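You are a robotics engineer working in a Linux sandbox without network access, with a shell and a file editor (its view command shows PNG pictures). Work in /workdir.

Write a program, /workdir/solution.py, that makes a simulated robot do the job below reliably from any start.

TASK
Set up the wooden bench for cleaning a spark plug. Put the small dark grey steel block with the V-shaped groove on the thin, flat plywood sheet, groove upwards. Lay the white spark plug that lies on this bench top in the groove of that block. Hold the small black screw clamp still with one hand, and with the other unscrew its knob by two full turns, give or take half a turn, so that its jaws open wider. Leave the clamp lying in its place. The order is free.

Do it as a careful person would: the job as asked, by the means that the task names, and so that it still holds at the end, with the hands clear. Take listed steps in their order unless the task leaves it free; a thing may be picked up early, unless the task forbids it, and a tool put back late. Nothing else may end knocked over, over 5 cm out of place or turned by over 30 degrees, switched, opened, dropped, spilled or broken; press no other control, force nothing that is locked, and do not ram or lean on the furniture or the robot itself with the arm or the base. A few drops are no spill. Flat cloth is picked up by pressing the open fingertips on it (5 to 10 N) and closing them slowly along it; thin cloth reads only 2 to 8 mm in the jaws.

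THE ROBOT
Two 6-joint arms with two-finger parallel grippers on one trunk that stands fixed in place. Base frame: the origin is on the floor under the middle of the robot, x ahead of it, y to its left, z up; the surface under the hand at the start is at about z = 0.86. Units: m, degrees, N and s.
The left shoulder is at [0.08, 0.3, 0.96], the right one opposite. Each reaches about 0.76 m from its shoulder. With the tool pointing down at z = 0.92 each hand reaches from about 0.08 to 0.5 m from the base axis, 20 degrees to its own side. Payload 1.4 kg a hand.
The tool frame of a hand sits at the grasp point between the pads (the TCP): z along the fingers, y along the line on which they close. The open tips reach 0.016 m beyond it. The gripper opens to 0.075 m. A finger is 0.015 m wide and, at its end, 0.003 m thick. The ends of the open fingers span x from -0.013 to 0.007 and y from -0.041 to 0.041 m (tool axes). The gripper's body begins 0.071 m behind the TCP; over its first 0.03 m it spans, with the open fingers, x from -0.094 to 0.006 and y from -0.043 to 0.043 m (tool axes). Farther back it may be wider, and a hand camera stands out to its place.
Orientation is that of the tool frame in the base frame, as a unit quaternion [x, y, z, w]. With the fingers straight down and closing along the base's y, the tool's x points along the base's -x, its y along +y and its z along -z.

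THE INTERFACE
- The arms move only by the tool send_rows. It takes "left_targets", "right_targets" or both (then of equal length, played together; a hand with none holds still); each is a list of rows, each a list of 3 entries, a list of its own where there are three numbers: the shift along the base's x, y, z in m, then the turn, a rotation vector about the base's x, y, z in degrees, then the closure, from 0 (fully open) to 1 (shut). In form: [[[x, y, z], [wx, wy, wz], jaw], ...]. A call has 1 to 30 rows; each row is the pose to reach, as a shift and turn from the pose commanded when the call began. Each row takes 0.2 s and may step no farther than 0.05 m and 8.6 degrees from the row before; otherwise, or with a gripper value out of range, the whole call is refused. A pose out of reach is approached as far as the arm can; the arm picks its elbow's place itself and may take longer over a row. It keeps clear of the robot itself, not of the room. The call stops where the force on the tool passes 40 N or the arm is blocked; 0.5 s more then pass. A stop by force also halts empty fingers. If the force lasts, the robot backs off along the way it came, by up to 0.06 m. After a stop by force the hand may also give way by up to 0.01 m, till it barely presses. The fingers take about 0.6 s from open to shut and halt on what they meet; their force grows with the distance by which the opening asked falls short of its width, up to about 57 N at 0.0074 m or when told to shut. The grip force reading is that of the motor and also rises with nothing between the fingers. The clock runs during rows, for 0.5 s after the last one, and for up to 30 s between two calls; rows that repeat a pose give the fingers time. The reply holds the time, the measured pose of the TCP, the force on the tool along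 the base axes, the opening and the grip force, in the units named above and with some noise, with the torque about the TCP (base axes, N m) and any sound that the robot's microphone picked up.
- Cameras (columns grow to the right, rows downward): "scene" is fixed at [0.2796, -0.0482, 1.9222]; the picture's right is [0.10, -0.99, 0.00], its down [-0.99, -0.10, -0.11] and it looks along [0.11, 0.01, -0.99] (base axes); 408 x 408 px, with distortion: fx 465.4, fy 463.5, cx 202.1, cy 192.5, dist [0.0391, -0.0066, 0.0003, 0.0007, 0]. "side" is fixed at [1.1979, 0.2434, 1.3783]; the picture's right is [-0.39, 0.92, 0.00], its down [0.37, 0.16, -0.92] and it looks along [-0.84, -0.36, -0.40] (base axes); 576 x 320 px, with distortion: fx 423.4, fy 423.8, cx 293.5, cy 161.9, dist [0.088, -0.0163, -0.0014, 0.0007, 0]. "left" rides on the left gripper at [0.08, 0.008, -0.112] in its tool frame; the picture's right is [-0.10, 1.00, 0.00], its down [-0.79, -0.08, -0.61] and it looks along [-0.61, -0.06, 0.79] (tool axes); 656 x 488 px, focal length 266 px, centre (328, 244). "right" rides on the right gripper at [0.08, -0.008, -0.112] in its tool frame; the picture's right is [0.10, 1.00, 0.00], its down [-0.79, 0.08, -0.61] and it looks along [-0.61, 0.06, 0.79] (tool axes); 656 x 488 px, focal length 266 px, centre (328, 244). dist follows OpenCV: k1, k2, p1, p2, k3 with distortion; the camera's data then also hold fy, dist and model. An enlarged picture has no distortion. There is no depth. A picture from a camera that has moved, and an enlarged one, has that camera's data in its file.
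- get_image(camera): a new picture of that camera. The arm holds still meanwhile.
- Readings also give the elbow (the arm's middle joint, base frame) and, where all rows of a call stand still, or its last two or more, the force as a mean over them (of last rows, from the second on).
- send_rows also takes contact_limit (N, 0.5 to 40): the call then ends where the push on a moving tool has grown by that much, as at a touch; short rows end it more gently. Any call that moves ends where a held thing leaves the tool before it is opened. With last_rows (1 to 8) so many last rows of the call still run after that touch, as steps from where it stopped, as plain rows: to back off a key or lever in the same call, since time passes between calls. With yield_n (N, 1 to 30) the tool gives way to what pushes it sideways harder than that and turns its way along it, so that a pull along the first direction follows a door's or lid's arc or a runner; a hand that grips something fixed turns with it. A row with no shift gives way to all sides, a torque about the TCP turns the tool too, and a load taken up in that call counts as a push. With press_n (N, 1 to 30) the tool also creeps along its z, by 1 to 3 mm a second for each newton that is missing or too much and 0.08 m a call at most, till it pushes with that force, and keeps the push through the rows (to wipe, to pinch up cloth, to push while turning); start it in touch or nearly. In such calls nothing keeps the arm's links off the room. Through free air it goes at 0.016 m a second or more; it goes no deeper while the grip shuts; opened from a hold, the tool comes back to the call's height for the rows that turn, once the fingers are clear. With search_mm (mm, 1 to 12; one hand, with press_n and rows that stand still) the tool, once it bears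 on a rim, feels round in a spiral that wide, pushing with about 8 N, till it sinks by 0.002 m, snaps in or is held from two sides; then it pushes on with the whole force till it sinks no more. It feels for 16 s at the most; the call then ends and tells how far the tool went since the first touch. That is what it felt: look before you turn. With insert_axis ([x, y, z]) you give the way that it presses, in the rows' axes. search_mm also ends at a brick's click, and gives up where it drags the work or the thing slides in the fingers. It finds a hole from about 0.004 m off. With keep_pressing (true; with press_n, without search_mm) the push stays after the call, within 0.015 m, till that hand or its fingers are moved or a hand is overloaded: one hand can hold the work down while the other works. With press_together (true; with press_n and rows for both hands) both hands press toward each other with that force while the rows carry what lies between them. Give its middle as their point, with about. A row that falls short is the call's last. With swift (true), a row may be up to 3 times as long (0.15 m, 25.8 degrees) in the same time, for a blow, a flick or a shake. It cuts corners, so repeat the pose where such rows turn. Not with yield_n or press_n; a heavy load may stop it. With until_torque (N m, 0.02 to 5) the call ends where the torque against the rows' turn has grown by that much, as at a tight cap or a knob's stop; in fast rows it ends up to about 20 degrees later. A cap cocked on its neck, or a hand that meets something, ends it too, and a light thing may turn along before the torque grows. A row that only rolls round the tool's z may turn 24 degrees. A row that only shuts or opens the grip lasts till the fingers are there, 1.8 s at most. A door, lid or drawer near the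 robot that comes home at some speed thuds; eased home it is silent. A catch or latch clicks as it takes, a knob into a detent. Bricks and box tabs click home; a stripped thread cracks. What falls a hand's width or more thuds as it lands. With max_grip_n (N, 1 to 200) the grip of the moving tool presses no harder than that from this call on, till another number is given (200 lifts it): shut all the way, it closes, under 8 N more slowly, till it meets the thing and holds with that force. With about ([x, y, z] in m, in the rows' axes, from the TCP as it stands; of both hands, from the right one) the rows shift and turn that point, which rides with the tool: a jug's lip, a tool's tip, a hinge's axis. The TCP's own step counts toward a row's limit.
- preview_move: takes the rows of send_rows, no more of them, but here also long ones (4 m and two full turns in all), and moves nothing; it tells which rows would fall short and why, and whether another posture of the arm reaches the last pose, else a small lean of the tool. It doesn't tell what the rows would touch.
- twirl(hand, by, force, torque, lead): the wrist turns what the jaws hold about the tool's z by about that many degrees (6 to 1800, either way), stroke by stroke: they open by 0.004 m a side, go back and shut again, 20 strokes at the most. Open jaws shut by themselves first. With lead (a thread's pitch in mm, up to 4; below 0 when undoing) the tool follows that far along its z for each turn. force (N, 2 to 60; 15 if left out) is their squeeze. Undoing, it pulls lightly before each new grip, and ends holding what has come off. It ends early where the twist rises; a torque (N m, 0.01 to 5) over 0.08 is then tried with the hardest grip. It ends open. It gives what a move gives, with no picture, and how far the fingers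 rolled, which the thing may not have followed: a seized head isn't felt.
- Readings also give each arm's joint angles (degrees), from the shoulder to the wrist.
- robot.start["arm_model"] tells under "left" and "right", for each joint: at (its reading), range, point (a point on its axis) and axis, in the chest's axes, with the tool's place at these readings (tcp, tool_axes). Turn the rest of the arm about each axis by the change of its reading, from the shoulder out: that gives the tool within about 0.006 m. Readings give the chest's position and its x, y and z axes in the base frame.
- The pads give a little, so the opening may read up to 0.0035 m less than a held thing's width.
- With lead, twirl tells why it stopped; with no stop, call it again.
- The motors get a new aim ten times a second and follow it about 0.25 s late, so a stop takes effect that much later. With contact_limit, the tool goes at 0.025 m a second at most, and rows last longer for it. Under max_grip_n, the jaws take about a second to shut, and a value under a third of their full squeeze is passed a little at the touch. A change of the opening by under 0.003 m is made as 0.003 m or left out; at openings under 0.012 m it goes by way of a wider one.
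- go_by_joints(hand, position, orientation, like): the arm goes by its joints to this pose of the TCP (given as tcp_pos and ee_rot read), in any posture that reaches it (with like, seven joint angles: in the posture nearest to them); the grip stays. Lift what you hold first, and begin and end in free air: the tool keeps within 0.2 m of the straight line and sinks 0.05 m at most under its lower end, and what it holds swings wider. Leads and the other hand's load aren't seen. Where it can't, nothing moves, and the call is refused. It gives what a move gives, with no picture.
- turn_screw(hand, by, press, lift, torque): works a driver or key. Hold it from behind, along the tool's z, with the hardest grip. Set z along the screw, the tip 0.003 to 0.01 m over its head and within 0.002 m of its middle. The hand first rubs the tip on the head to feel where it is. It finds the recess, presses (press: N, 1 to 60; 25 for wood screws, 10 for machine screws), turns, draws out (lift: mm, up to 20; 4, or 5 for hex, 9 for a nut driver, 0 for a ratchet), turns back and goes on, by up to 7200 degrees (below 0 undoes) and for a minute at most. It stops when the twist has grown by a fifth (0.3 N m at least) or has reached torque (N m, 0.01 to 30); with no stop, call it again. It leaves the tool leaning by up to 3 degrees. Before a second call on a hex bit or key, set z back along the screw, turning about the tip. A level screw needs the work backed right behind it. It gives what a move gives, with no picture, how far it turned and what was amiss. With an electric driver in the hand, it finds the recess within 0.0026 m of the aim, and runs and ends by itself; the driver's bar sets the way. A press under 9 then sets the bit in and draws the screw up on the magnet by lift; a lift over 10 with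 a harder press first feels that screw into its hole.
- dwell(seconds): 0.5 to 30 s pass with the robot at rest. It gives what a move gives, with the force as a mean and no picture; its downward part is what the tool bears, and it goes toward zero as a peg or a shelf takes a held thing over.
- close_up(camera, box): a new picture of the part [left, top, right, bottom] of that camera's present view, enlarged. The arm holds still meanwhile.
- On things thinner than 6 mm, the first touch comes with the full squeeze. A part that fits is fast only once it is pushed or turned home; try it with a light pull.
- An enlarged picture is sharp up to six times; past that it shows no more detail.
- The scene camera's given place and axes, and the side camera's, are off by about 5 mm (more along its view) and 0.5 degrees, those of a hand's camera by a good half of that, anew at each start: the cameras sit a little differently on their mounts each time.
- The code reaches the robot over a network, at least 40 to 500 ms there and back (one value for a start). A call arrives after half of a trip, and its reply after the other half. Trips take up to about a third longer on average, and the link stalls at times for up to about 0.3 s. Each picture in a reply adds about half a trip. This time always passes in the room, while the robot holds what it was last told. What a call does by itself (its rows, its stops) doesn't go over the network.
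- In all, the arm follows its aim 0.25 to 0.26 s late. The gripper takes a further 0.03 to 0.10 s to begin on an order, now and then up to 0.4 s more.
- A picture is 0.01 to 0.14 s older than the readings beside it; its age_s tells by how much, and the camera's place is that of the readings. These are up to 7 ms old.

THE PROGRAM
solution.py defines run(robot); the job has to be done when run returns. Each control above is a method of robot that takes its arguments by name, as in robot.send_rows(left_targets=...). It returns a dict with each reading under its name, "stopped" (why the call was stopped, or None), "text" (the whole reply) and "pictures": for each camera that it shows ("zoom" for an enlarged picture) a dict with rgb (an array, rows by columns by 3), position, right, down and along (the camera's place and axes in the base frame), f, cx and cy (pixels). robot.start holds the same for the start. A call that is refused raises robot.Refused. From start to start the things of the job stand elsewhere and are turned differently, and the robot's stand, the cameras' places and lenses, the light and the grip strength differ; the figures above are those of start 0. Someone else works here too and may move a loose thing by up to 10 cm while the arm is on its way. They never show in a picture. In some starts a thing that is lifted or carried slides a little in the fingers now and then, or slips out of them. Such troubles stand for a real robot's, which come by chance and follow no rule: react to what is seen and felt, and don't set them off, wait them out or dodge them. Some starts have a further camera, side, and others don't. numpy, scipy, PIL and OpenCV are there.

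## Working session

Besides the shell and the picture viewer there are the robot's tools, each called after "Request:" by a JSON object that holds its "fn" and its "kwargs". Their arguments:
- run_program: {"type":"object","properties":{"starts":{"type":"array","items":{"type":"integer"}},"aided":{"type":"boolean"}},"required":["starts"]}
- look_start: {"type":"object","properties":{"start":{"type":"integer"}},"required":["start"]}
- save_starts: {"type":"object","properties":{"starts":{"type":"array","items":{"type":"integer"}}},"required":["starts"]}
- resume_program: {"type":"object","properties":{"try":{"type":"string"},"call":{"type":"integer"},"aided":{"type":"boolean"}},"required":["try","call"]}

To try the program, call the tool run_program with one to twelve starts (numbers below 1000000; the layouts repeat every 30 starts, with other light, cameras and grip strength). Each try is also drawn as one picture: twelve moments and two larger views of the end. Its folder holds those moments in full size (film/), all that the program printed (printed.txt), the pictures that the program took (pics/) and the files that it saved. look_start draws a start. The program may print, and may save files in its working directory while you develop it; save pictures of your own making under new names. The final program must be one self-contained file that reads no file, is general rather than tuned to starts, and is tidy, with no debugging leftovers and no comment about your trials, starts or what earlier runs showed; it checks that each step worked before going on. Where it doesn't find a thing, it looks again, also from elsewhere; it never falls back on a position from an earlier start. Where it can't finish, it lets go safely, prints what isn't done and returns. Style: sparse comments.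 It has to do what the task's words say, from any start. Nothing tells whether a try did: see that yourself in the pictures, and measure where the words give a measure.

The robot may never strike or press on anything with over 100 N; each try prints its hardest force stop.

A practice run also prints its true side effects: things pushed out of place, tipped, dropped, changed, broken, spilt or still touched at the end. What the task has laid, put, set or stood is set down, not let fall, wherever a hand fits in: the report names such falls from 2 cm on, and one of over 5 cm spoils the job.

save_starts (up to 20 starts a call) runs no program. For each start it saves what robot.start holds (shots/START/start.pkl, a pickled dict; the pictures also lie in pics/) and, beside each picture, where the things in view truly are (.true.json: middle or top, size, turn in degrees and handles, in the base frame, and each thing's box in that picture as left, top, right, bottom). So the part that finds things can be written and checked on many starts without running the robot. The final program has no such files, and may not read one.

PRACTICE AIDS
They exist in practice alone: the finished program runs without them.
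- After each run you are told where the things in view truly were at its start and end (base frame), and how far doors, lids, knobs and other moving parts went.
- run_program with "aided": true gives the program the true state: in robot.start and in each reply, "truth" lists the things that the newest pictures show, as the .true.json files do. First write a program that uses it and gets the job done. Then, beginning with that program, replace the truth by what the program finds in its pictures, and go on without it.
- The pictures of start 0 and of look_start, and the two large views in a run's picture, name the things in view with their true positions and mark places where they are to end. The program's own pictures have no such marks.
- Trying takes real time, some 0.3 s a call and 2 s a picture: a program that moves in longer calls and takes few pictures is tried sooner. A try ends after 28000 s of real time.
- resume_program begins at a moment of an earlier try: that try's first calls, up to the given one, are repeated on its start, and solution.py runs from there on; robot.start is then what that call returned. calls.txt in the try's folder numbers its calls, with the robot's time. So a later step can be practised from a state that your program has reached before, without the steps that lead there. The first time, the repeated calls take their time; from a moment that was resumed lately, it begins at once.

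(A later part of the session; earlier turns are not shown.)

Request:
{"fn": "run_program", "kwargs": {"starts": [84,85,86,87,88,89,90,91,92,93,94,95]}}

```text
start 84: the program ran to its end; ended at 587 s after 240 calls; force stops 0; side effects: none; picture: runs/025_start84/film.png
truly, at the start (base frame, m): vee block middle [0.417, 0.146, 0.873], turned 169.0 degrees; plywood backing board middle [0.545, -0.191, 0.863], turned 107.0 degrees; spark plug middle [0.533, 0.223, 0.869], turned -169.0 degrees; small screw clamp middle [0.599, 0.095, 0.944], turned 180.0 degrees; small screw clamp knob middle [0.528, 0.122, 0.944], turned to 0.0 degrees (shut -2880.0, open 3360.0); small screw clamp screw middle [0.585, 0.122, 0.944], slid to -0.0 (shut -0.024, open 0.028); drivers drawer middle [0.585, -0.41, 0.728], slid to 0.0 (shut 0.0, open 0.35); salt block middle [0.6, 0.109, 0.897], turned -90.0 degrees; bits drawer middle [0.585, 0.1, 0.728], slid to 0.0 (shut 0.0, open 0.35); left batten screw middle [0.715, 0.29, 0.904], slid to 0.0 (shut 0.0, open 0.02); middle batten screw middle [0.715, 0.22, 0.904], slid to 0.0 (shut 0.0, open 0.02); right batten screw middle [0.715, 0.15, 0.884], slid to 0.02 (shut 0.0, open 0.02); spliced cable piece middle [0.75, -0.33, 0.864], turned -87.0 degrees; steel parts dish middle [0.715, 0.47, 0.876], turned -90.0 degrees; pack H release button middle [0.732, -0.137, 0.881], slid to -0.0 (shut 0.0, open 0.003); spliced cable piece middle [0.79, -0.33, 0.864], turned -87.0 degrees
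truly, at the end (base frame, m): vee block middle [0.498, -0.098, 0.879], turned 78.0 degrees; plywood backing board middle [0.545, -0.191, 0.863], turned 107.0 degrees; spark plug middle [0.506, -0.1, 0.895], turned 168.0 degrees; small screw clamp middle [0.6, 0.095, 0.944], turned 176.0 degrees; small screw clamp knob middle [0.525, 0.127, 0.944], turned to -731.4 degrees (shut -2880.0, open 3360.0)
truly, parts that move: small screw clamp knob turns from -2880 (shut) to 3360 (open) degrees: 0 at the start, -731.4 to 1.1 on the way, -731.4 at the end; small screw clamp screw slides from -24 (shut) to 28 (open) mm: -0 at the start, -6.1 to -0 on the way, -6.1 at the end; drivers drawer slides from 0 (shut) to 350 (open) mm: 0 at the start, 0 to 0 on the way, 0 at the end; bits drawer slides from 0 (shut) to 350 (open) mm: 0 at the start, 0 to 0 on the way, 0 at the end; left batten screw slides from 0 (shut) to 20 (open) mm: 0 at the start, 0 to 0 on the way, 0 at the end; middle batten screw slides from 0 (shut) to 20 (open) mm: 0 at the start, 0 to 0 on the way, 0 at the end; right batten screw slides from 0 (shut) to 20 (open) mm: 20 at the start, 20 to 20 on the way, 20 at the end; pack H release button slides from 0 (shut) to 3 (open) mm: -0 at the start, -0 to -0 on the way, -0 at the end
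Trouble: the right arm was stopped: stopped in row 10 (right hand): the held thing left the tool; the commanded pose is now the measured one.
The bench is set up.

start 85: the program ran to its end; ended at 608 s after 252 calls; force stops 0; side effects: none; picture: runs/025_start85/film.png
truly, at the start (base frame, m): vee block middle [0.427, 0.114, 0.873], turned -169.0 degrees; plywood backing board middle [0.539, -0.278, 0.863], turned 105.0 degrees; spark plug middle [0.487, 0.229, 0.869], turned -164.0 degrees; small screw clamp middle [0.599, 0.045, 0.944], turned 180.0 degrees; small screw clamp knob middle [0.528, 0.072, 0.944], turned to 0.0 degrees (shut -2880.0, open 3360.0); drivers drawer middle [0.585, -0.46, 0.728], slid to 0.0 (shut 0.0, open 0.35); small screw clamp screw middle [0.585, 0.072, 0.944], slid to -0.0 (shut -0.024, open 0.028); salt block middle [0.6, 0.059, 0.897], turned -90.0 degrees; left batten screw middle [0.715, 0.24, 0.904], slid to 0.0 (shut 0.0, open 0.02); steel parts dish middle [0.715, 0.42, 0.876], turned -90.0 degrees; middle batten screw middle [0.715, 0.17, 0.904], slid to 0.0 (shut 0.0, open 0.02); pack H release button middle [0.732, -0.187, 0.881], slid to -0.0 (shut 0.0, open 0.003); bits drawer middle [0.585, 0.05, 0.728], slid to 0.0 (shut 0.0, open 0.35); trimmer spares drawer middle [0.585, 0.56, 0.728], slid to 0.0 (shut 0.0, open 0.35); spliced cable piece middle [0.75, -0.38, 0.864], turned -87.0 degrees; right batten screw middle [0.715, 0.1, 0.884], slid to 0.02 (shut 0.0, open 0.02)
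truly, at the end (base frame, m): vee block middle [0.458, -0.196, 0.879], turned -145.0 degrees; plywood backing board middle [0.539, -0.278, 0.863], turned 105.0 degrees; spark plug middle [0.459, -0.199, 0.894], turned 125.0 degrees; small screw clamp middle [0.602, 0.045, 0.944], turned 177.0 degrees; small screw clamp knob middle [0.527, 0.076, 0.944], turned to -723.2 degrees (shut -2880.0, open 3360.0)
truly, parts that move: small screw clamp knob turns from -2880 (shut) to 3360 (open) degrees: 0 at the start, -723.4 to 0 on the way, -723.2 at the end; drivers drawer slides from 0 (shut) to 350 (open) mm: 0 at the start, 0 to 0 on the way, 0 at the end; small screw clamp screw slides from -24 (shut) to 28 (open) mm: -0 at the start, -6 to -0 on the way, -6 at the end; left batten screw slides from 0 (shut) to 20 (open) mm: 0 at the start, 0 to 0 on the way, 0 at the end; middle batten screw slides from 0 (shut) to 20 (open) mm: 0 at the start, 0 to 0 on the way, 0 at the end; pack H release button slides from 0 (shut) to 3 (open) mm: -0 at the start, -0 to -0 on the way, -0 at the end; bits drawer slides from 0 (shut) to 350 (open) mm: 0 at the start, 0 to 0 on the way, 0 at the end; trimmer spares drawer slides from 0 (shut) to 350 (open) mm: 0 at the start, 0 to 0 on the way, 0 at the end
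The bench is set up.

start 86: the program ran to its end; ended at 600 s after 239 calls; force stops 0; side effects: none; picture: runs/025_start86/film.png
truly, at the start (base frame, m): vee block middle [0.419, 0.052, 0.873], turned -50.0 degrees; plywood backing board middle [0.451, -0.16, 0.863], turned -75.0 degrees; spark plug middle [0.514, 0.208, 0.869], turned -101.0 degrees; small screw clamp middle [0.549, 0.095, 0.944], turned 180.0 degrees; small screw clamp knob middle [0.478, 0.122, 0.944], turned to 0.0 degrees (shut -2880.0, open 3360.0); small screw clamp screw middle [0.535, 0.122, 0.944], slid to -0.0 (shut -0.024, open 0.028); drivers drawer middle [0.535, -0.41, 0.728], slid to 0.0 (shut 0.0, open 0.35); salt block middle [0.55, 0.109, 0.897], turned -90.0 degrees; left batten screw middle [0.665, 0.29, 0.904], slid to 0.0 (shut 0.0, open 0.02); middle batten screw middle [0.665, 0.22, 0.904], slid to 0.0 (shut 0.0, open 0.02); bits drawer middle [0.535, 0.1, 0.728], slid to 0.0 (shut 0.0, open 0.35); spliced cable piece middle [0.7, -0.33, 0.864], turned -87.0 degrees; right batten screw middle [0.665, 0.15, 0.884], slid to 0.02 (shut 0.0, open 0.02); steel parts dish middle [0.665, 0.47, 0.876], turned -90.0 degrees; pack H release button middle [0.682, -0.137, 0.881], slid to -0.0 (shut 0.0, open 0.003); spliced cable piece middle [0.74, -0.33, 0.864], turned -87.0 degrees
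truly, at the end (base frame, m): vee block middle [0.421, -0.104, 0.879], turned -145.0 degrees; plywood backing board middle [0.451, -0.16, 0.863], turned -75.0 degrees; spark plug middle [0.422, -0.105, 0.895], turned -55.0 degrees; small screw clamp middle [0.55, 0.096, 0.944], turned 179.0 degrees; small screw clamp knob middle [0.474, 0.124, 0.944], turned to -702.0 degrees (shut -2880.0, open 3360.0)
truly, parts that move: small screw clamp knob turns from -2880 (shut) to 3360 (open) degrees: 0 at the start, -702 to 0 on the way, -702 at the end; small screw clamp screw slides from -24 (shut) to 28 (open) mm: -0 at the start, -5.8 to -0 on the way, -5.8 at the end; drivers drawer slides from 0 (shut) to 350 (open) mm: 0 at the start, 0 to 0 on the way, 0 at the end; left batten screw slides from 0 (shut) to 20 (open) mm: 0 at the start, 0 to 0 on the way, 0 at the end; middle batten screw slides from 0 (shut) to 20 (open) mm: 0 at the start, 0 to 0 on the way, 0 at the end; bits drawer slides from 0 (shut) to 350 (open) mm: 0 at the start, 0 to 0 on the way, 0 at the end; right batten screw slides from 0 (shut) to 20 (open) mm: 20 at the start, 20 to 20 on the way, 20 at the end; pack H release button slides from 0 (shut) to 3 (open) mm: -0 at the start, -0 to -0 on the way, -0 at the end
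Trouble: the block is not where it was.
The bench is set up.

start 87: the program ran to its end; ended at 615 s after 247 calls; force stops 1, the hardest at 40 N; side effects: none; picture: runs/025_start87/film.png
truly, at the start (base frame, m): vee block middle [0.421, 0.027, 0.873], turned 178.0 degrees; plywood backing board middle [0.502, -0.243, 0.863], turned 90.0 degrees; spark plug middle [0.44, 0.354, 0.869], turned 70.0 degrees; small screw clamp middle [0.599, 0.095, 0.944], turned 180.0 degrees; small screw clamp knob middle [0.528, 0.122, 0.944], turned to 0.0 degrees (shut -2880.0, open 3360.0); small screw clamp screw middle [0.585, 0.122, 0.944], slid to -0.0 (shut -0.024, open 0.028); drivers drawer middle [0.585, -0.41, 0.728], slid to 0.0 (shut 0.0, open 0.35); salt block middle [0.6, 0.109, 0.897], turned -90.0 degrees; bits drawer middle [0.585, 0.1, 0.728], slid to 0.0 (shut 0.0, open 0.35); left batten screw middle [0.715, 0.29, 0.904], slid to 0.0 (shut 0.0, open 0.02); middle batten screw middle [0.715, 0.22, 0.904], slid to 0.0 (shut 0.0, open 0.02); right batten screw middle [0.715, 0.15, 0.884], slid to 0.02 (shut 0.0, open 0.02); spliced cable piece middle [0.75, -0.33, 0.864], turned -87.0 degrees; steel parts dish middle [0.715, 0.47, 0.876], turned -90.0 degrees; pack H release button middle [0.732, -0.137, 0.881], slid to -0.0 (shut 0.0, open 0.003); spliced cable piece middle [0.79, -0.33, 0.864], turned -87.0 degrees
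truly, at the end (base frame, m): vee block middle [0.481, -0.183, 0.879], turned 40.0 degrees; plywood backing board middle [0.502, -0.243, 0.863], turned 90.0 degrees; spark plug middle [0.481, -0.185, 0.894], turned -50.0 degrees; small screw clamp middle [0.602, 0.092, 0.944], turned 176.0 degrees; small screw clamp knob middle [0.527, 0.124, 0.944], turned to -701.4 degrees (shut -2880.0, open 3360.0)
truly, parts that move: small screw clamp knob turns from -2880 (shut) to 3360 (open) degrees: 0 at the start, -701.4 to 0 on the way, -701.4 at the end; small screw clamp screw slides from -24 (shut) to 28 (open) mm: -0 at the start, -5.8 to -0 on the way, -5.8 at the end; drivers drawer slides from 0 (shut) to 350 (open) mm: 0 at the start, 0 to 0 on the way, 0 at the end; bits drawer slides from 0 (shut) to 350 (open) mm: 0 at the start, 0 to 0 on the way, 0 at the end; left batten screw slides from 0 (shut) to 20 (open) mm: 0 at the start, 0 to 0 on the way, 0 at the end; middle batten screw slides from 0 (shut) to 20 (open) mm: 0 at the start, 0 to 0 on the way, 0 at the end; right batten screw slides from 0 (shut) to 20 (open) mm: 20 at the start, 20 to 20 on the way, 20 at the end; pack H release button slides from 0 (shut) to 3 (open) mm: -0 at the start, -0 to -0 on the way, -0 at the end
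Trouble: the left arm was stopped: stopped in row 17 (right hand): the force on the tool passed its limit at 40 N (the readings are from after the stop); the commanded pose is now the measured one.
The bench is set up.

start 88: the program ran to its end; ended at 513 s after 221 calls; force stops 0; side effects: none; picture: runs/025_start88/film.png
truly, at the start (base frame, m): vee block middle [0.421, 0.022, 0.873], turned 35.0 degrees; plywood backing board middle [0.526, -0.24, 0.863], turned 76.0 degrees; spark plug middle [0.464, 0.135, 0.869], turned -124.0 degrees; small screw clamp middle [0.599, 0.045, 0.944], turned 180.0 degrees; small screw clamp knob middle [0.528, 0.072, 0.944], turned to 0.0 degrees (shut -2880.0, open 3360.0); drivers drawer middle [0.585, -0.46, 0.728], slid to 0.0 (shut 0.0, open 0.35); small screw clamp screw middle [0.585, 0.072, 0.944], slid to -0.0 (shut -0.024, open 0.028); salt block middle [0.6, 0.059, 0.897], turned -90.0 degrees; left batten screw middle [0.715, 0.24, 0.904], slid to 0.0 (shut 0.0, open 0.02); steel parts dish middle [0.715, 0.42, 0.876], turned -90.0 degrees; middle batten screw middle [0.715, 0.17, 0.904], slid to 0.0 (shut 0.0, open 0.02); bits drawer middle [0.585, 0.05, 0.728], slid to 0.0 (shut 0.0, open 0.35); pack H release button middle [0.732, -0.187, 0.881], slid to -0.0 (shut 0.0, open 0.003); trimmer spares drawer middle [0.585, 0.56, 0.728], slid to 0.0 (shut 0.0, open 0.35); spliced cable piece middle [0.75, -0.38, 0.864], turned -87.0 degrees; right batten screw middle [0.715, 0.1, 0.884], slid to 0.02 (shut 0.0, open 0.02)
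truly, at the end (base frame, m): vee block middle [0.532, -0.303, 0.879], turned 46.0 degrees; plywood backing board middle [0.526, -0.24, 0.863], turned 76.0 degrees; spark plug middle [0.535, -0.308, 0.894], turned 136.0 degrees; small screw clamp middle [0.601, 0.045, 0.944], turned 178.0 degrees; small screw clamp knob middle [0.525, 0.075, 0.944], turned to -739.1 degrees (shut -2880.0, open 3360.0)
truly, parts that move: small screw clamp knob turns from -2880 (shut) to 3360 (open) degrees: 0 at the start, -739.1 to 0 on the way, -739.1 at the end; drivers drawer slides from 0 (shut) to 350 (open) mm: 0 at the start, 0 to 0 on the way, 0 at the end; small screw clamp screw slides from -24 (shut) to 28 (open) mm: -0 at the start, -6.2 to -0 on the way, -6.2 at the end; left batten screw slides from 0 (shut) to 20 (open) mm: 0 at the start, 0 to 0 on the way, 0 at the end; middle batten screw slides from 0 (shut) to 20 (open) mm: 0 at the start, 0 to 0 on the way, 0 at the end; bits drawer slides from 0 (shut) to 350 (open) mm: 0 at the start, 0 to 0 on the way, 0 at the end; pack H release button slides from 0 (shut) to 3 (open) mm: -0 at the start, -0 to -0 on the way, -0 at the end; trimmer spares drawer slides from 0 (shut) to 350 (open) mm: 0 at the start, 0 to 0 on the way, 0 at the end
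The bench is set up.

start 89: the program ran to its end; ended at 622 s after 280 calls; force stops 0; side effects: none; picture: runs/025_start89/film.png
truly, at the start (base frame, m): vee block middle [0.455, 0.06, 0.873], turned -90.0 degrees; plywood backing board middle [0.482, -0.318, 0.863], turned 90.0 degrees; spark plug middle [0.49, 0.124, 0.869], turned -143.0 degrees; small screw clamp middle [0.599, -0.005, 0.944], turned 180.0 degrees; small screw clamp knob middle [0.528, 0.022, 0.944], turned to 0.0 degrees (shut -2880.0, open 3360.0); drivers drawer middle [0.585, -0.51, 0.728], slid to 0.0 (shut 0.0, open 0.35); steel parts dish middle [0.715, 0.37, 0.876], turned -90.0 degrees; trimmer spares drawer middle [0.585, 0.51, 0.728], slid to 0.0 (shut 0.0, open 0.35); left batten screw middle [0.715, 0.19, 0.904], slid to 0.0 (shut 0.0, open 0.02); small screw clamp screw middle [0.585, 0.022, 0.944], slid to -0.0 (shut -0.024, open 0.028); pack H release button middle [0.732, -0.237, 0.881], slid to -0.0 (shut 0.0, open 0.003); salt block middle [0.6, 0.009, 0.897], turned -90.0 degrees; middle batten screw middle [0.715, 0.12, 0.904], slid to 0.0 (shut 0.0, open 0.02); heat gun trigger middle [0.75, -0.24, 0.992], slid to -0.0 (shut 0.0, open 0.007); spliced cable piece middle [0.75, -0.43, 0.864], turned -87.0 degrees; bits drawer middle [0.585, 0.0, 0.728], slid to 0.0 (shut 0.0, open 0.35)
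truly, at the end (base frame, m): vee block middle [0.503, -0.377, 0.879], turned 120.0 degrees; plywood backing board middle [0.482, -0.318, 0.863], turned 90.0 degrees; spark plug middle [0.505, -0.375, 0.894], turned -150.0 degrees; small screw clamp middle [0.598, -0.004, 0.944], turned 178.0 degrees; small screw clamp knob middle [0.523, 0.025, 0.944], turned to -661.5 degrees (shut -2880.0, open 3360.0)
truly, parts that move: small screw clamp knob turns from -2880 (shut) to 3360 (open) degrees: 0 at the start, -661.5 to 0.3 on the way, -661.5 at the end; drivers drawer slides from 0 (shut) to 350 (open) mm: 0 at the start, 0 to 0 on the way, 0 at the end; trimmer spares drawer slides from 0 (shut) to 350 (open) mm: 0 at the start, 0 to 0 on the way, 0 at the end; left batten screw slides from 0 (shut) to 20 (open) mm: 0 at the start, 0 to 0 on the way, 0 at the end; small screw clamp screw slides from -24 (shut) to 28 (open) mm: -0 at the start, -5.5 to -0 on the way, -5.5 at the end; pack H release button slides from 0 (shut) to 3 (open) mm: -0 at the start, -0 to -0 on the way, -0 at the end; middle batten screw slides from 0 (shut) to 20 (open) mm: 0 at the start, 0 to 0 on the way, 0 at the end; heat gun trigger slides from 0 (shut) to 7 (open) mm: -0 at the start, -0 to -0 on the way, -0 at the end
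Trouble: the right arm was stopped: stopped in row 8 (right hand): the held thing left the tool; the commanded pose is now the measured one.
Trouble: the block is not where it was.
The bench is set up.

start 90: the program ran to its end; ended at 519 s after 228 calls; force stops 0; side effects: none; picture: runs/025_start90/film.png
truly, at the start (base frame, m): vee block middle [0.495, -0.011, 0.873], turned 97.0 degrees; plywood backing board middle [0.484, -0.235, 0.863], turned -144.0 degrees; spark plug middle [0.424, 0.152, 0.869], turned -128.0 degrees; small screw clamp middle [0.549, 0.045, 0.944], turned 180.0 degrees; small screw clamp knob middle [0.478, 0.072, 0.944], turned to 0.0 degrees (shut -2880.0, open 3360.0); drivers drawer middle [0.535, -0.46, 0.728], slid to 0.0 (shut 0.0, open 0.35); small screw clamp screw middle [0.535, 0.072, 0.944], slid to -0.0 (shut -0.024, open 0.028); left batten screw middle [0.665, 0.24, 0.904], slid to 0.0 (shut 0.0, open 0.02); salt block middle [0.55, 0.059, 0.897], turned -90.0 degrees; steel parts dish middle [0.665, 0.42, 0.876], turned -90.0 degrees; middle batten screw middle [0.665, 0.17, 0.904], slid to 0.0 (shut 0.0, open 0.02); pack H release button middle [0.682, -0.187, 0.881], slid to -0.0 (shut 0.0, open 0.003); spliced cable piece middle [0.7, -0.38, 0.864], turned -87.0 degrees; bits drawer middle [0.535, 0.05, 0.728], slid to 0.0 (shut 0.0, open 0.35); right batten screw middle [0.665, 0.1, 0.884], slid to 0.02 (shut 0.0, open 0.02); trimmer spares drawer middle [0.535, 0.56, 0.728], slid to 0.0 (shut 0.0, open 0.35)
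truly, at the end (base frame, m): vee block middle [0.456, -0.281, 0.879], turned 85.0 degrees; plywood backing board middle [0.484, -0.235, 0.863], turned -144.0 degrees; spark plug middle [0.46, -0.282, 0.895], turned 178.0 degrees; small screw clamp middle [0.542, 0.044, 0.944], turned 178.0 degrees; small screw clamp knob middle [0.466, 0.074, 0.944], turned to -699.4 degrees (shut -2880.0, open 3360.0); trimmer spares drawer middle [0.535, 0.56, 0.728], slid to 0.0 (shut 0.0, open 0.35); drivers drawer middle [0.535, -0.46, 0.728], slid to 0.0 (shut 0.0, open 0.35)
truly, parts that move: small screw clamp knob turns from -2880 (shut) to 3360 (open) degrees: 0 at the start, -699.4 to 0 on the way, -699.4 at the end; drivers drawer slides from 0 (shut) to 350 (open) mm: 0 at the start, 0 to 0 on the way, 0 at the end; small screw clamp screw slides from -24 (shut) to 28 (open) mm: -0 at the start, -5.8 to -0 on the way, -5.8 at the end; left batten screw slides from 0 (shut) to 20 (open) mm: 0 at the start, 0 to 0 on the way, 0 at the end; middle batten screw slides from 0 (shut) to 20 (open) mm: 0 at the start, 0 to 0 on the way, 0 at the end; pack H release button slides from 0 (shut) to 3 (open) mm: -0 at the start, -0 to -0 on the way, -0 at the end; bits drawer slides from 0 (shut) to 350 (open) mm: 0 at the start, 0 to 0 on the way, 0 at the end; right batten screw slides from 0 (shut) to 20 (open) mm: 20 at the start, 20 to 20 on the way, 20 at the end
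Trouble: the block is not where it was.
The bench is set up.

start 91: the program ran to its end; ended at 460 s after 205 calls; force stops 0; side effects: none; picture: runs/025_start91/film.png
truly, at the start (base frame, m): vee block middle [0.419, 0.125, 0.873], turned 99.0 degrees; plywood backing board middle [0.541, -0.22, 0.863], turned -113.0 degrees; spark plug middle [0.464, 0.048, 0.869], turned 120.0 degrees; small screw clamp middle [0.599, 0.045, 0.944], turned 180.0 degrees; small screw clamp knob middle [0.528, 0.072, 0.944], turned to 0.0 degrees (shut -2880.0, open 3360.0); drivers drawer middle [0.585, -0.46, 0.728], slid to 0.0 (shut 0.0, open 0.35); small screw clamp screw middle [0.585, 0.072, 0.944], slid to -0.0 (shut -0.024, open 0.028); salt block middle [0.6, 0.059, 0.897], turned -90.0 degrees; left batten screw middle [0.715, 0.24, 0.904], slid to 0.0 (shut 0.0, open 0.02); middle batten screw middle [0.715, 0.17, 0.904], slid to 0.0 (shut 0.0, open 0.02); bits drawer middle [0.585, 0.05, 0.728], slid to 0.0 (shut 0.0, open 0.35); pack H release button middle [0.732, -0.187, 0.881], slid to -0.0 (shut 0.0, open 0.003); trimmer spares drawer middle [0.585, 0.56, 0.728], slid to 0.0 (shut 0.0, open 0.35); spliced cable piece middle [0.75, -0.38, 0.864], turned -87.0 degrees; right batten screw middle [0.715, 0.1, 0.884], slid to 0.02 (shut 0.0, open 0.02); drill battery pack middle [0.78, -0.195, 0.885], turned -10.0 degrees
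truly, at the end (base frame, m): vee block middle [0.55, -0.245, 0.879], turned 97.0 degrees; plywood backing board middle [0.541, -0.22, 0.863], turned -113.0 degrees; spark plug middle [0.549, -0.245, 0.895], turned 8.0 degrees; small screw clamp middle [0.598, 0.046, 0.944], turned 178.0 degrees; small screw clamp knob middle [0.522, 0.075, 0.944], turned to -726.6 degrees (shut -2880.0, open 3360.0)
truly, parts that move: small screw clamp knob turns from -2880 (shut) to 3360 (open) degrees: 0 at the start, -726.6 to 0 on the way, -726.6 at the end; drivers drawer slides from 0 (shut) to 350 (open) mm: 0 at the start, 0 to 0 on the way, 0 at the end; small screw clamp screw slides from -24 (shut) to 28 (open) mm: -0 at the start, -6.1 to -0 on the way, -6.1 at the end; left batten screw slides from 0 (shut) to 20 (open) mm: 0 at the start, 0 to 0 on the way, 0 at the end; middle batten screw slides from 0 (shut) to 20 (open) mm: 0 at the start, 0 to 0 on the way, 0 at the end; bits drawer slides from 0 (shut) to 350 (open) mm: 0 at the start, 0 to 0 on the way, 0 at the end; pack H release button slides from 0 (shut) to 3 (open) mm: -0 at the start, -0 to -0 on the way, -0 at the end; trimmer spares drawer slides from 0 (shut) to 350 (open) mm: 0 at the start, 0 to 0 on the way, 0 at the end
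The bench is set up.

start 92: the program ran to its end; ended at 518 s after 236 calls; force stops 0; side effects: none; picture: runs/025_start92/film.png
truly, at the start (base frame, m): vee block middle [0.526, 0.05, 0.873], turned -38.0 degrees; plywood backing board middle [0.571, -0.149, 0.863], turned -94.0 degrees; spark plug middle [0.607, 0.274, 0.869], turned -156.0 degrees; small screw clamp middle [0.649, 0.045, 0.944], turned 180.0 degrees; small screw clamp knob middle [0.578, 0.072, 0.944], turned to 0.0 degrees (shut -2880.0, open 3360.0); drivers drawer middle [0.635, -0.46, 0.728], slid to 0.0 (shut 0.0, open 0.35); small screw clamp screw middle [0.635, 0.072, 0.944], slid to -0.0 (shut -0.024, open 0.028); salt block middle [0.65, 0.059, 0.897], turned -90.0 degrees; left batten screw middle [0.765, 0.24, 0.904], slid to 0.0 (shut 0.0, open 0.02); bits drawer middle [0.635, 0.05, 0.728], slid to 0.0 (shut 0.0, open 0.35); trimmer spares drawer middle [0.635, 0.56, 0.728], slid to 0.0 (shut 0.0, open 0.35); steel parts dish middle [0.765, 0.42, 0.876], turned -90.0 degrees; middle batten screw middle [0.765, 0.17, 0.904], slid to 0.0 (shut 0.0, open 0.02); pack H release button middle [0.782, -0.187, 0.881], slid to -0.0 (shut 0.0, open 0.003); spliced cable piece middle [0.8, -0.38, 0.864], turned -87.0 degrees; right batten screw middle [0.765, 0.1, 0.884], slid to 0.02 (shut 0.0, open 0.02)
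truly, at the end (base frame, m): vee block middle [0.558, -0.088, 0.879], turned -124.0 degrees; plywood backing board middle [0.571, -0.149, 0.863], turned -95.0 degrees; spark plug middle [0.564, -0.091, 0.894], turned 146.0 degrees; small screw clamp middle [0.653, 0.046, 0.944], turned 177.0 degrees; small screw clamp knob middle [0.577, 0.077, 0.944], turned to -713.2 degrees (shut -2880.0, open 3360.0)
truly, parts that move: small screw clamp knob turns from -2880 (shut) to 3360 (open) degrees: 0 at the start, -713.2 to 0 on the way, -713.2 at the end; drivers drawer slides from 0 (shut) to 350 (open) mm: 0 at the start, 0 to 0 on the way, 0 at the end; small screw clamp screw slides from -24 (shut) to 28 (open) mm: -0 at the start, -5.9 to -0 on the way, -5.9 at the end; left batten screw slides from 0 (shut) to 20 (open) mm: 0 at the start, 0 to 0 on the way, 0 at the end; bits drawer slides from 0 (shut) to 350 (open) mm: 0 at the start, 0 to 0 on the way, 0 at the end; trimmer spares drawer slides from 0 (shut) to 350 (open) mm: 0 at the start, 0 to 0 on the way, 0 at the end; middle batten screw slides from 0 (shut) to 20 (open) mm: 0 at the start, 0 to 0 on the way, 0 at the end; pack H release button slides from 0 (shut) to 3 (open) mm: -0 at the start, -0 to -0 on the way, -0 at the end
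The bench is set up.

start 93: the program ran to its end; ended at 2205 s after 989 calls; force stops 0; side effects: vee block was let fall 4 cm into its place; picture: runs/025_start93/film.png
truly, at the start (base frame, m): vee block middle [0.472, 0.171, 0.873], turned -95.0 degrees; plywood backing board middle [0.575, -0.18, 0.863], turned -92.0 degrees; spark plug middle [0.448, 0.32, 0.869], turned 168.0 degrees; small screw clamp middle [0.599, 0.145, 0.944], turned 180.0 degrees; small screw clamp knob middle [0.528, 0.172, 0.944], turned to 0.0 degrees (shut -2880.0, open 3360.0); small screw clamp screw middle [0.585, 0.172, 0.944], slid to -0.0 (shut -0.024, open 0.028); salt block middle [0.6, 0.159, 0.897], turned -90.0 degrees; drivers drawer middle [0.585, -0.36, 0.728], slid to 0.0 (shut 0.0, open 0.35); bits drawer middle [0.585, 0.15, 0.728], slid to 0.0 (shut 0.0, open 0.35); middle batten screw middle [0.715, 0.27, 0.904], slid to 0.0 (shut 0.0, open 0.02); left batten screw middle [0.715, 0.34, 0.904], slid to 0.0 (shut 0.0, open 0.02); right batten screw middle [0.715, 0.2, 0.884], slid to 0.02 (shut 0.0, open 0.02); spliced cable piece middle [0.75, -0.28, 0.864], turned -87.0 degrees; steel parts dish middle [0.715, 0.52, 0.876], turned -90.0 degrees; spliced cable piece middle [0.79, -0.28, 0.864], turned -87.0 degrees; pack J release button middle [0.762, -0.452, 0.881], slid to -0.0 (shut 0.0, open 0.003)
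truly, at the end (base frame, m): vee block middle [0.452, 0.026, 0.871], turned -107.0 degrees; plywood backing board middle [0.575, -0.18, 0.863], turned -92.0 degrees; spark plug middle [0.448, 0.32, 0.869], turned 168.0 degrees; small screw clamp middle [0.601, 0.141, 0.944], turned 178.0 degrees; small screw clamp knob middle [0.525, 0.17, 0.944], turned to -688.0 degrees (shut -2880.0, open 3360.0)
truly, parts that move: small screw clamp knob turns from -2880 (shut) to 3360 (open) degrees: 0 at the start, -688 to 0 on the way, -688 at the end; small screw clamp screw slides from -24 (shut) to 28 (open) mm: -0 at the start, -5.7 to -0 on the way, -5.7 at the end; drivers drawer slides from 0 (shut) to 350 (open) mm: 0 at the start, 0 to 0 on the way, 0 at the end; bits drawer slides from 0 (shut) to 350 (open) mm: 0 at the start, 0 to 0 on the way, 0 at the end; middle batten screw slides from 0 (shut) to 20 (open) mm: 0 at the start, 0 to 0 on the way, 0 at the end; left batten screw slides from 0 (shut) to 20 (open) mm: 0 at the start, 0 to 0 on the way, 0 at the end; right batten screw slides from 0 (shut) to 20 (open) mm: 20 at the start, 20 to 20 on the way, 20 at the end; pack J release button slides from 0 (shut) to 3 (open) mm: -0 at the start, -0 to -0 on the way, -0 at the end
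Trouble: the block is not where it was.
Trouble: the right arm was stopped: stopped in row 8 (right hand): the held thing left the tool; the commanded pose is now the measured one.
Trouble: the right arm was stopped: stopped in row 6 (right hand): the held thing left the tool; the commanded pose is now the measured one.
Trouble: the block is not found.
Trouble: the block is not where it was.
Trouble: the block is not where it was.
Trouble: the block is not where it was.
Trouble: the block is not where it was.
Trouble: the block is not where it was.
Trouble: the block is not found.
Trouble: the block is not found.
Trouble: the block is not found.
Trouble: the block is not found.
Trouble: the block is not found.
Trouble: the block is not found.
Trouble: the block is not found.
Trouble: the block is not found.
Trouble: the block is not found.
Not done: the block does not stand on the sheet; the plug does not lie in the groove.

start 94: the program ran to its end; ended at 480 s after 233 calls; force stops 0; side effects: none; picture: runs/025_start94/film.png
truly, at the start (base frame, m): vee block middle [0.449, 0.107, 0.873], turned -167.0 degrees; plywood backing board middle [0.527, -0.078, 0.863], turned -11.0 degrees; spark plug middle [0.472, 0.284, 0.869], turned -117.0 degrees; small screw clamp middle [0.599, 0.095, 0.944], turned 180.0 degrees; small screw clamp knob middle [0.528, 0.122, 0.944], turned to 0.0 degrees (shut -2880.0, open 3360.0); small screw clamp screw middle [0.585, 0.122, 0.944], slid to -0.0 (shut -0.024, open 0.028); drivers drawer middle [0.585, -0.41, 0.728], slid to 0.0 (shut 0.0, open 0.35); salt block middle [0.6, 0.109, 0.897], turned -90.0 degrees; bits drawer middle [0.585, 0.1, 0.728], slid to 0.0 (shut 0.0, open 0.35);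 left batten screw middle [0.715, 0.29, 0.904], slid to 0.0 (shut 0.0, open 0.02); middle batten screw middle [0.715, 0.22, 0.904], slid to 0.0 (shut 0.0, open 0.02); spliced cable piece middle [0.75, -0.33, 0.864], turned -87.0 degrees; steel parts dish middle [0.715, 0.47, 0.876], turned -90.0 degrees; pack H release button middle [0.732, -0.137, 0.881], slid to -0.0 (shut 0.0, open 0.003); spliced cable piece middle [0.79, -0.33, 0.864], turned -87.0 degrees; trimmer spares drawer middle [0.585, 0.61, 0.728], slid to 0.0 (shut 0.0, open 0.35)
truly, at the end (base frame, m): vee block middle [0.442, -0.003, 0.879], turned -121.0 degrees; plywood backing board middle [0.527, -0.078, 0.863], turned -11.0 degrees; spark plug middle [0.447, -0.005, 0.894], turned 149.0 degrees; small screw clamp middle [0.602, 0.095, 0.944], turned 177.0 degrees; small screw clamp knob middle [0.527, 0.126, 0.944], turned to -698.9 degrees (shut -2880.0, open 3360.0)
truly, parts that move: small screw clamp knob turns from -2880 (shut) to 3360 (open) degrees: 0 at the start, -699 to 0 on the way, -698.9 at the end; small screw clamp screw slides from -24 (shut) to 28 (open) mm: -0 at the start, -5.8 to -0 on the way, -5.8 at the end; drivers drawer slides from 0 (shut) to 350 (open) mm: 0 at the start, 0 to 0 on the way, 0 at the end; bits drawer slides from 0 (shut) to 350 (open) mm: 0 at the start, 0 to 0 on the way, 0 at the end; left batten screw slides from 0 (shut) to 20 (open) mm: 0 at the start, 0 to 0 on the way, 0 at the end; middle batten screw slides from 0 (shut) to 20 (open) mm: 0 at the start, 0 to 0 on the way, 0 at the end; pack H release button slides from 0 (shut) to 3 (open) mm: -0 at the start, -0 to -0 on the way, -0 at the end; trimmer spares drawer slides from 0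 (shut) to 350 (open) mm: 0 at the start, 0 to 0 on the way, 0 at the end
The bench is set up.

start 95: the program ran to its end; ended at 556 s after 246 calls; force stops 0; side effects: none; picture: runs/025_start95/film.png
truly, at the start (base frame, m): vee block middle [0.483, 0.112, 0.873], turned 168.0 degrees; plywood backing board middle [0.532, -0.246, 0.863], turned 47.0 degrees; spark plug middle [0.471, 0.35, 0.869], turned 60.0 degrees; small screw clamp middle [0.599, 0.095, 0.944], turned 180.0 degrees; small screw clamp knob middle [0.528, 0.122, 0.944], turned to 0.0 degrees (shut -2880.0, open 3360.0); small screw clamp screw middle [0.585, 0.122, 0.944], slid to -0.0 (shut -0.024, open 0.028); drivers drawer middle [0.585, -0.41, 0.728], slid to 0.0 (shut 0.0, open 0.35); salt block middle [0.6, 0.109, 0.897], turned -90.0 degrees; bits drawer middle [0.585, 0.1, 0.728], slid to 0.0 (shut 0.0, open 0.35); left batten screw middle [0.715, 0.29, 0.904], slid to 0.0 (shut 0.0, open 0.02); middle batten screw middle [0.715, 0.22, 0.904], slid to 0.0 (shut 0.0, open 0.02); spliced cable piece middle [0.75, -0.33, 0.864], turned -87.0 degrees; right batten screw middle [0.715, 0.15, 0.884], slid to 0.02 (shut 0.0, open 0.02); steel parts dish middle [0.715, 0.47, 0.876], turned -90.0 degrees; pack H release button middle [0.732, -0.137, 0.881], slid to -0.0 (shut 0.0, open 0.003); spliced cable piece middle [0.79, -0.33, 0.864], turned -87.0 degrees
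truly, at the end (base frame, m): vee block middle [0.556, -0.243, 0.879], turned 97.0 degrees; plywood backing board middle [0.532, -0.246, 0.863], turned 47.0 degrees; spark plug middle [0.553, -0.243, 0.895], turned 10.0 degrees; small screw clamp middle [0.6, 0.096, 0.944], turned 178.0 degrees; small screw clamp knob middle [0.524, 0.126, 0.944], turned to -706.4 degrees (shut -2880.0, open 3360.0)
truly, parts that move: small screw clamp knob turns from -2880 (shut) to 3360 (open) degrees: 0 at the start, -706.4 to 0.1 on the way, -706.4 at the end; small screw clamp screw slides from -24 (shut) to 28 (open) mm: -0 at the start, -5.9 to -0 on the way, -5.9 at the end; drivers drawer slides from 0 (shut) to 350 (open) mm: 0 at the start, 0 to 0 on the way, 0 at the end; bits drawer slides from 0 (shut) to 350 (open) mm: 0 at the start, 0 to 0 on the way, 0 at the end; left batten screw slides from 0 (shut) to 20 (open) mm: 0 at the start, 0 to 0 on the way, 0 at the end; middle batten screw slides from 0 (shut) to 20 (open) mm: 0 at the start, 0 to 0 on the way, 0 at the end; right batten screw slides from 0 (shut) to 20 (open) mm: 20 at the start, 20 to 20 on the way, 20 at the end; pack H release button slides from 0 (shut) to 3 (open) mm: -0 at the start, -0 to -0 on the way, -0 at the end
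The bench is set up.
```

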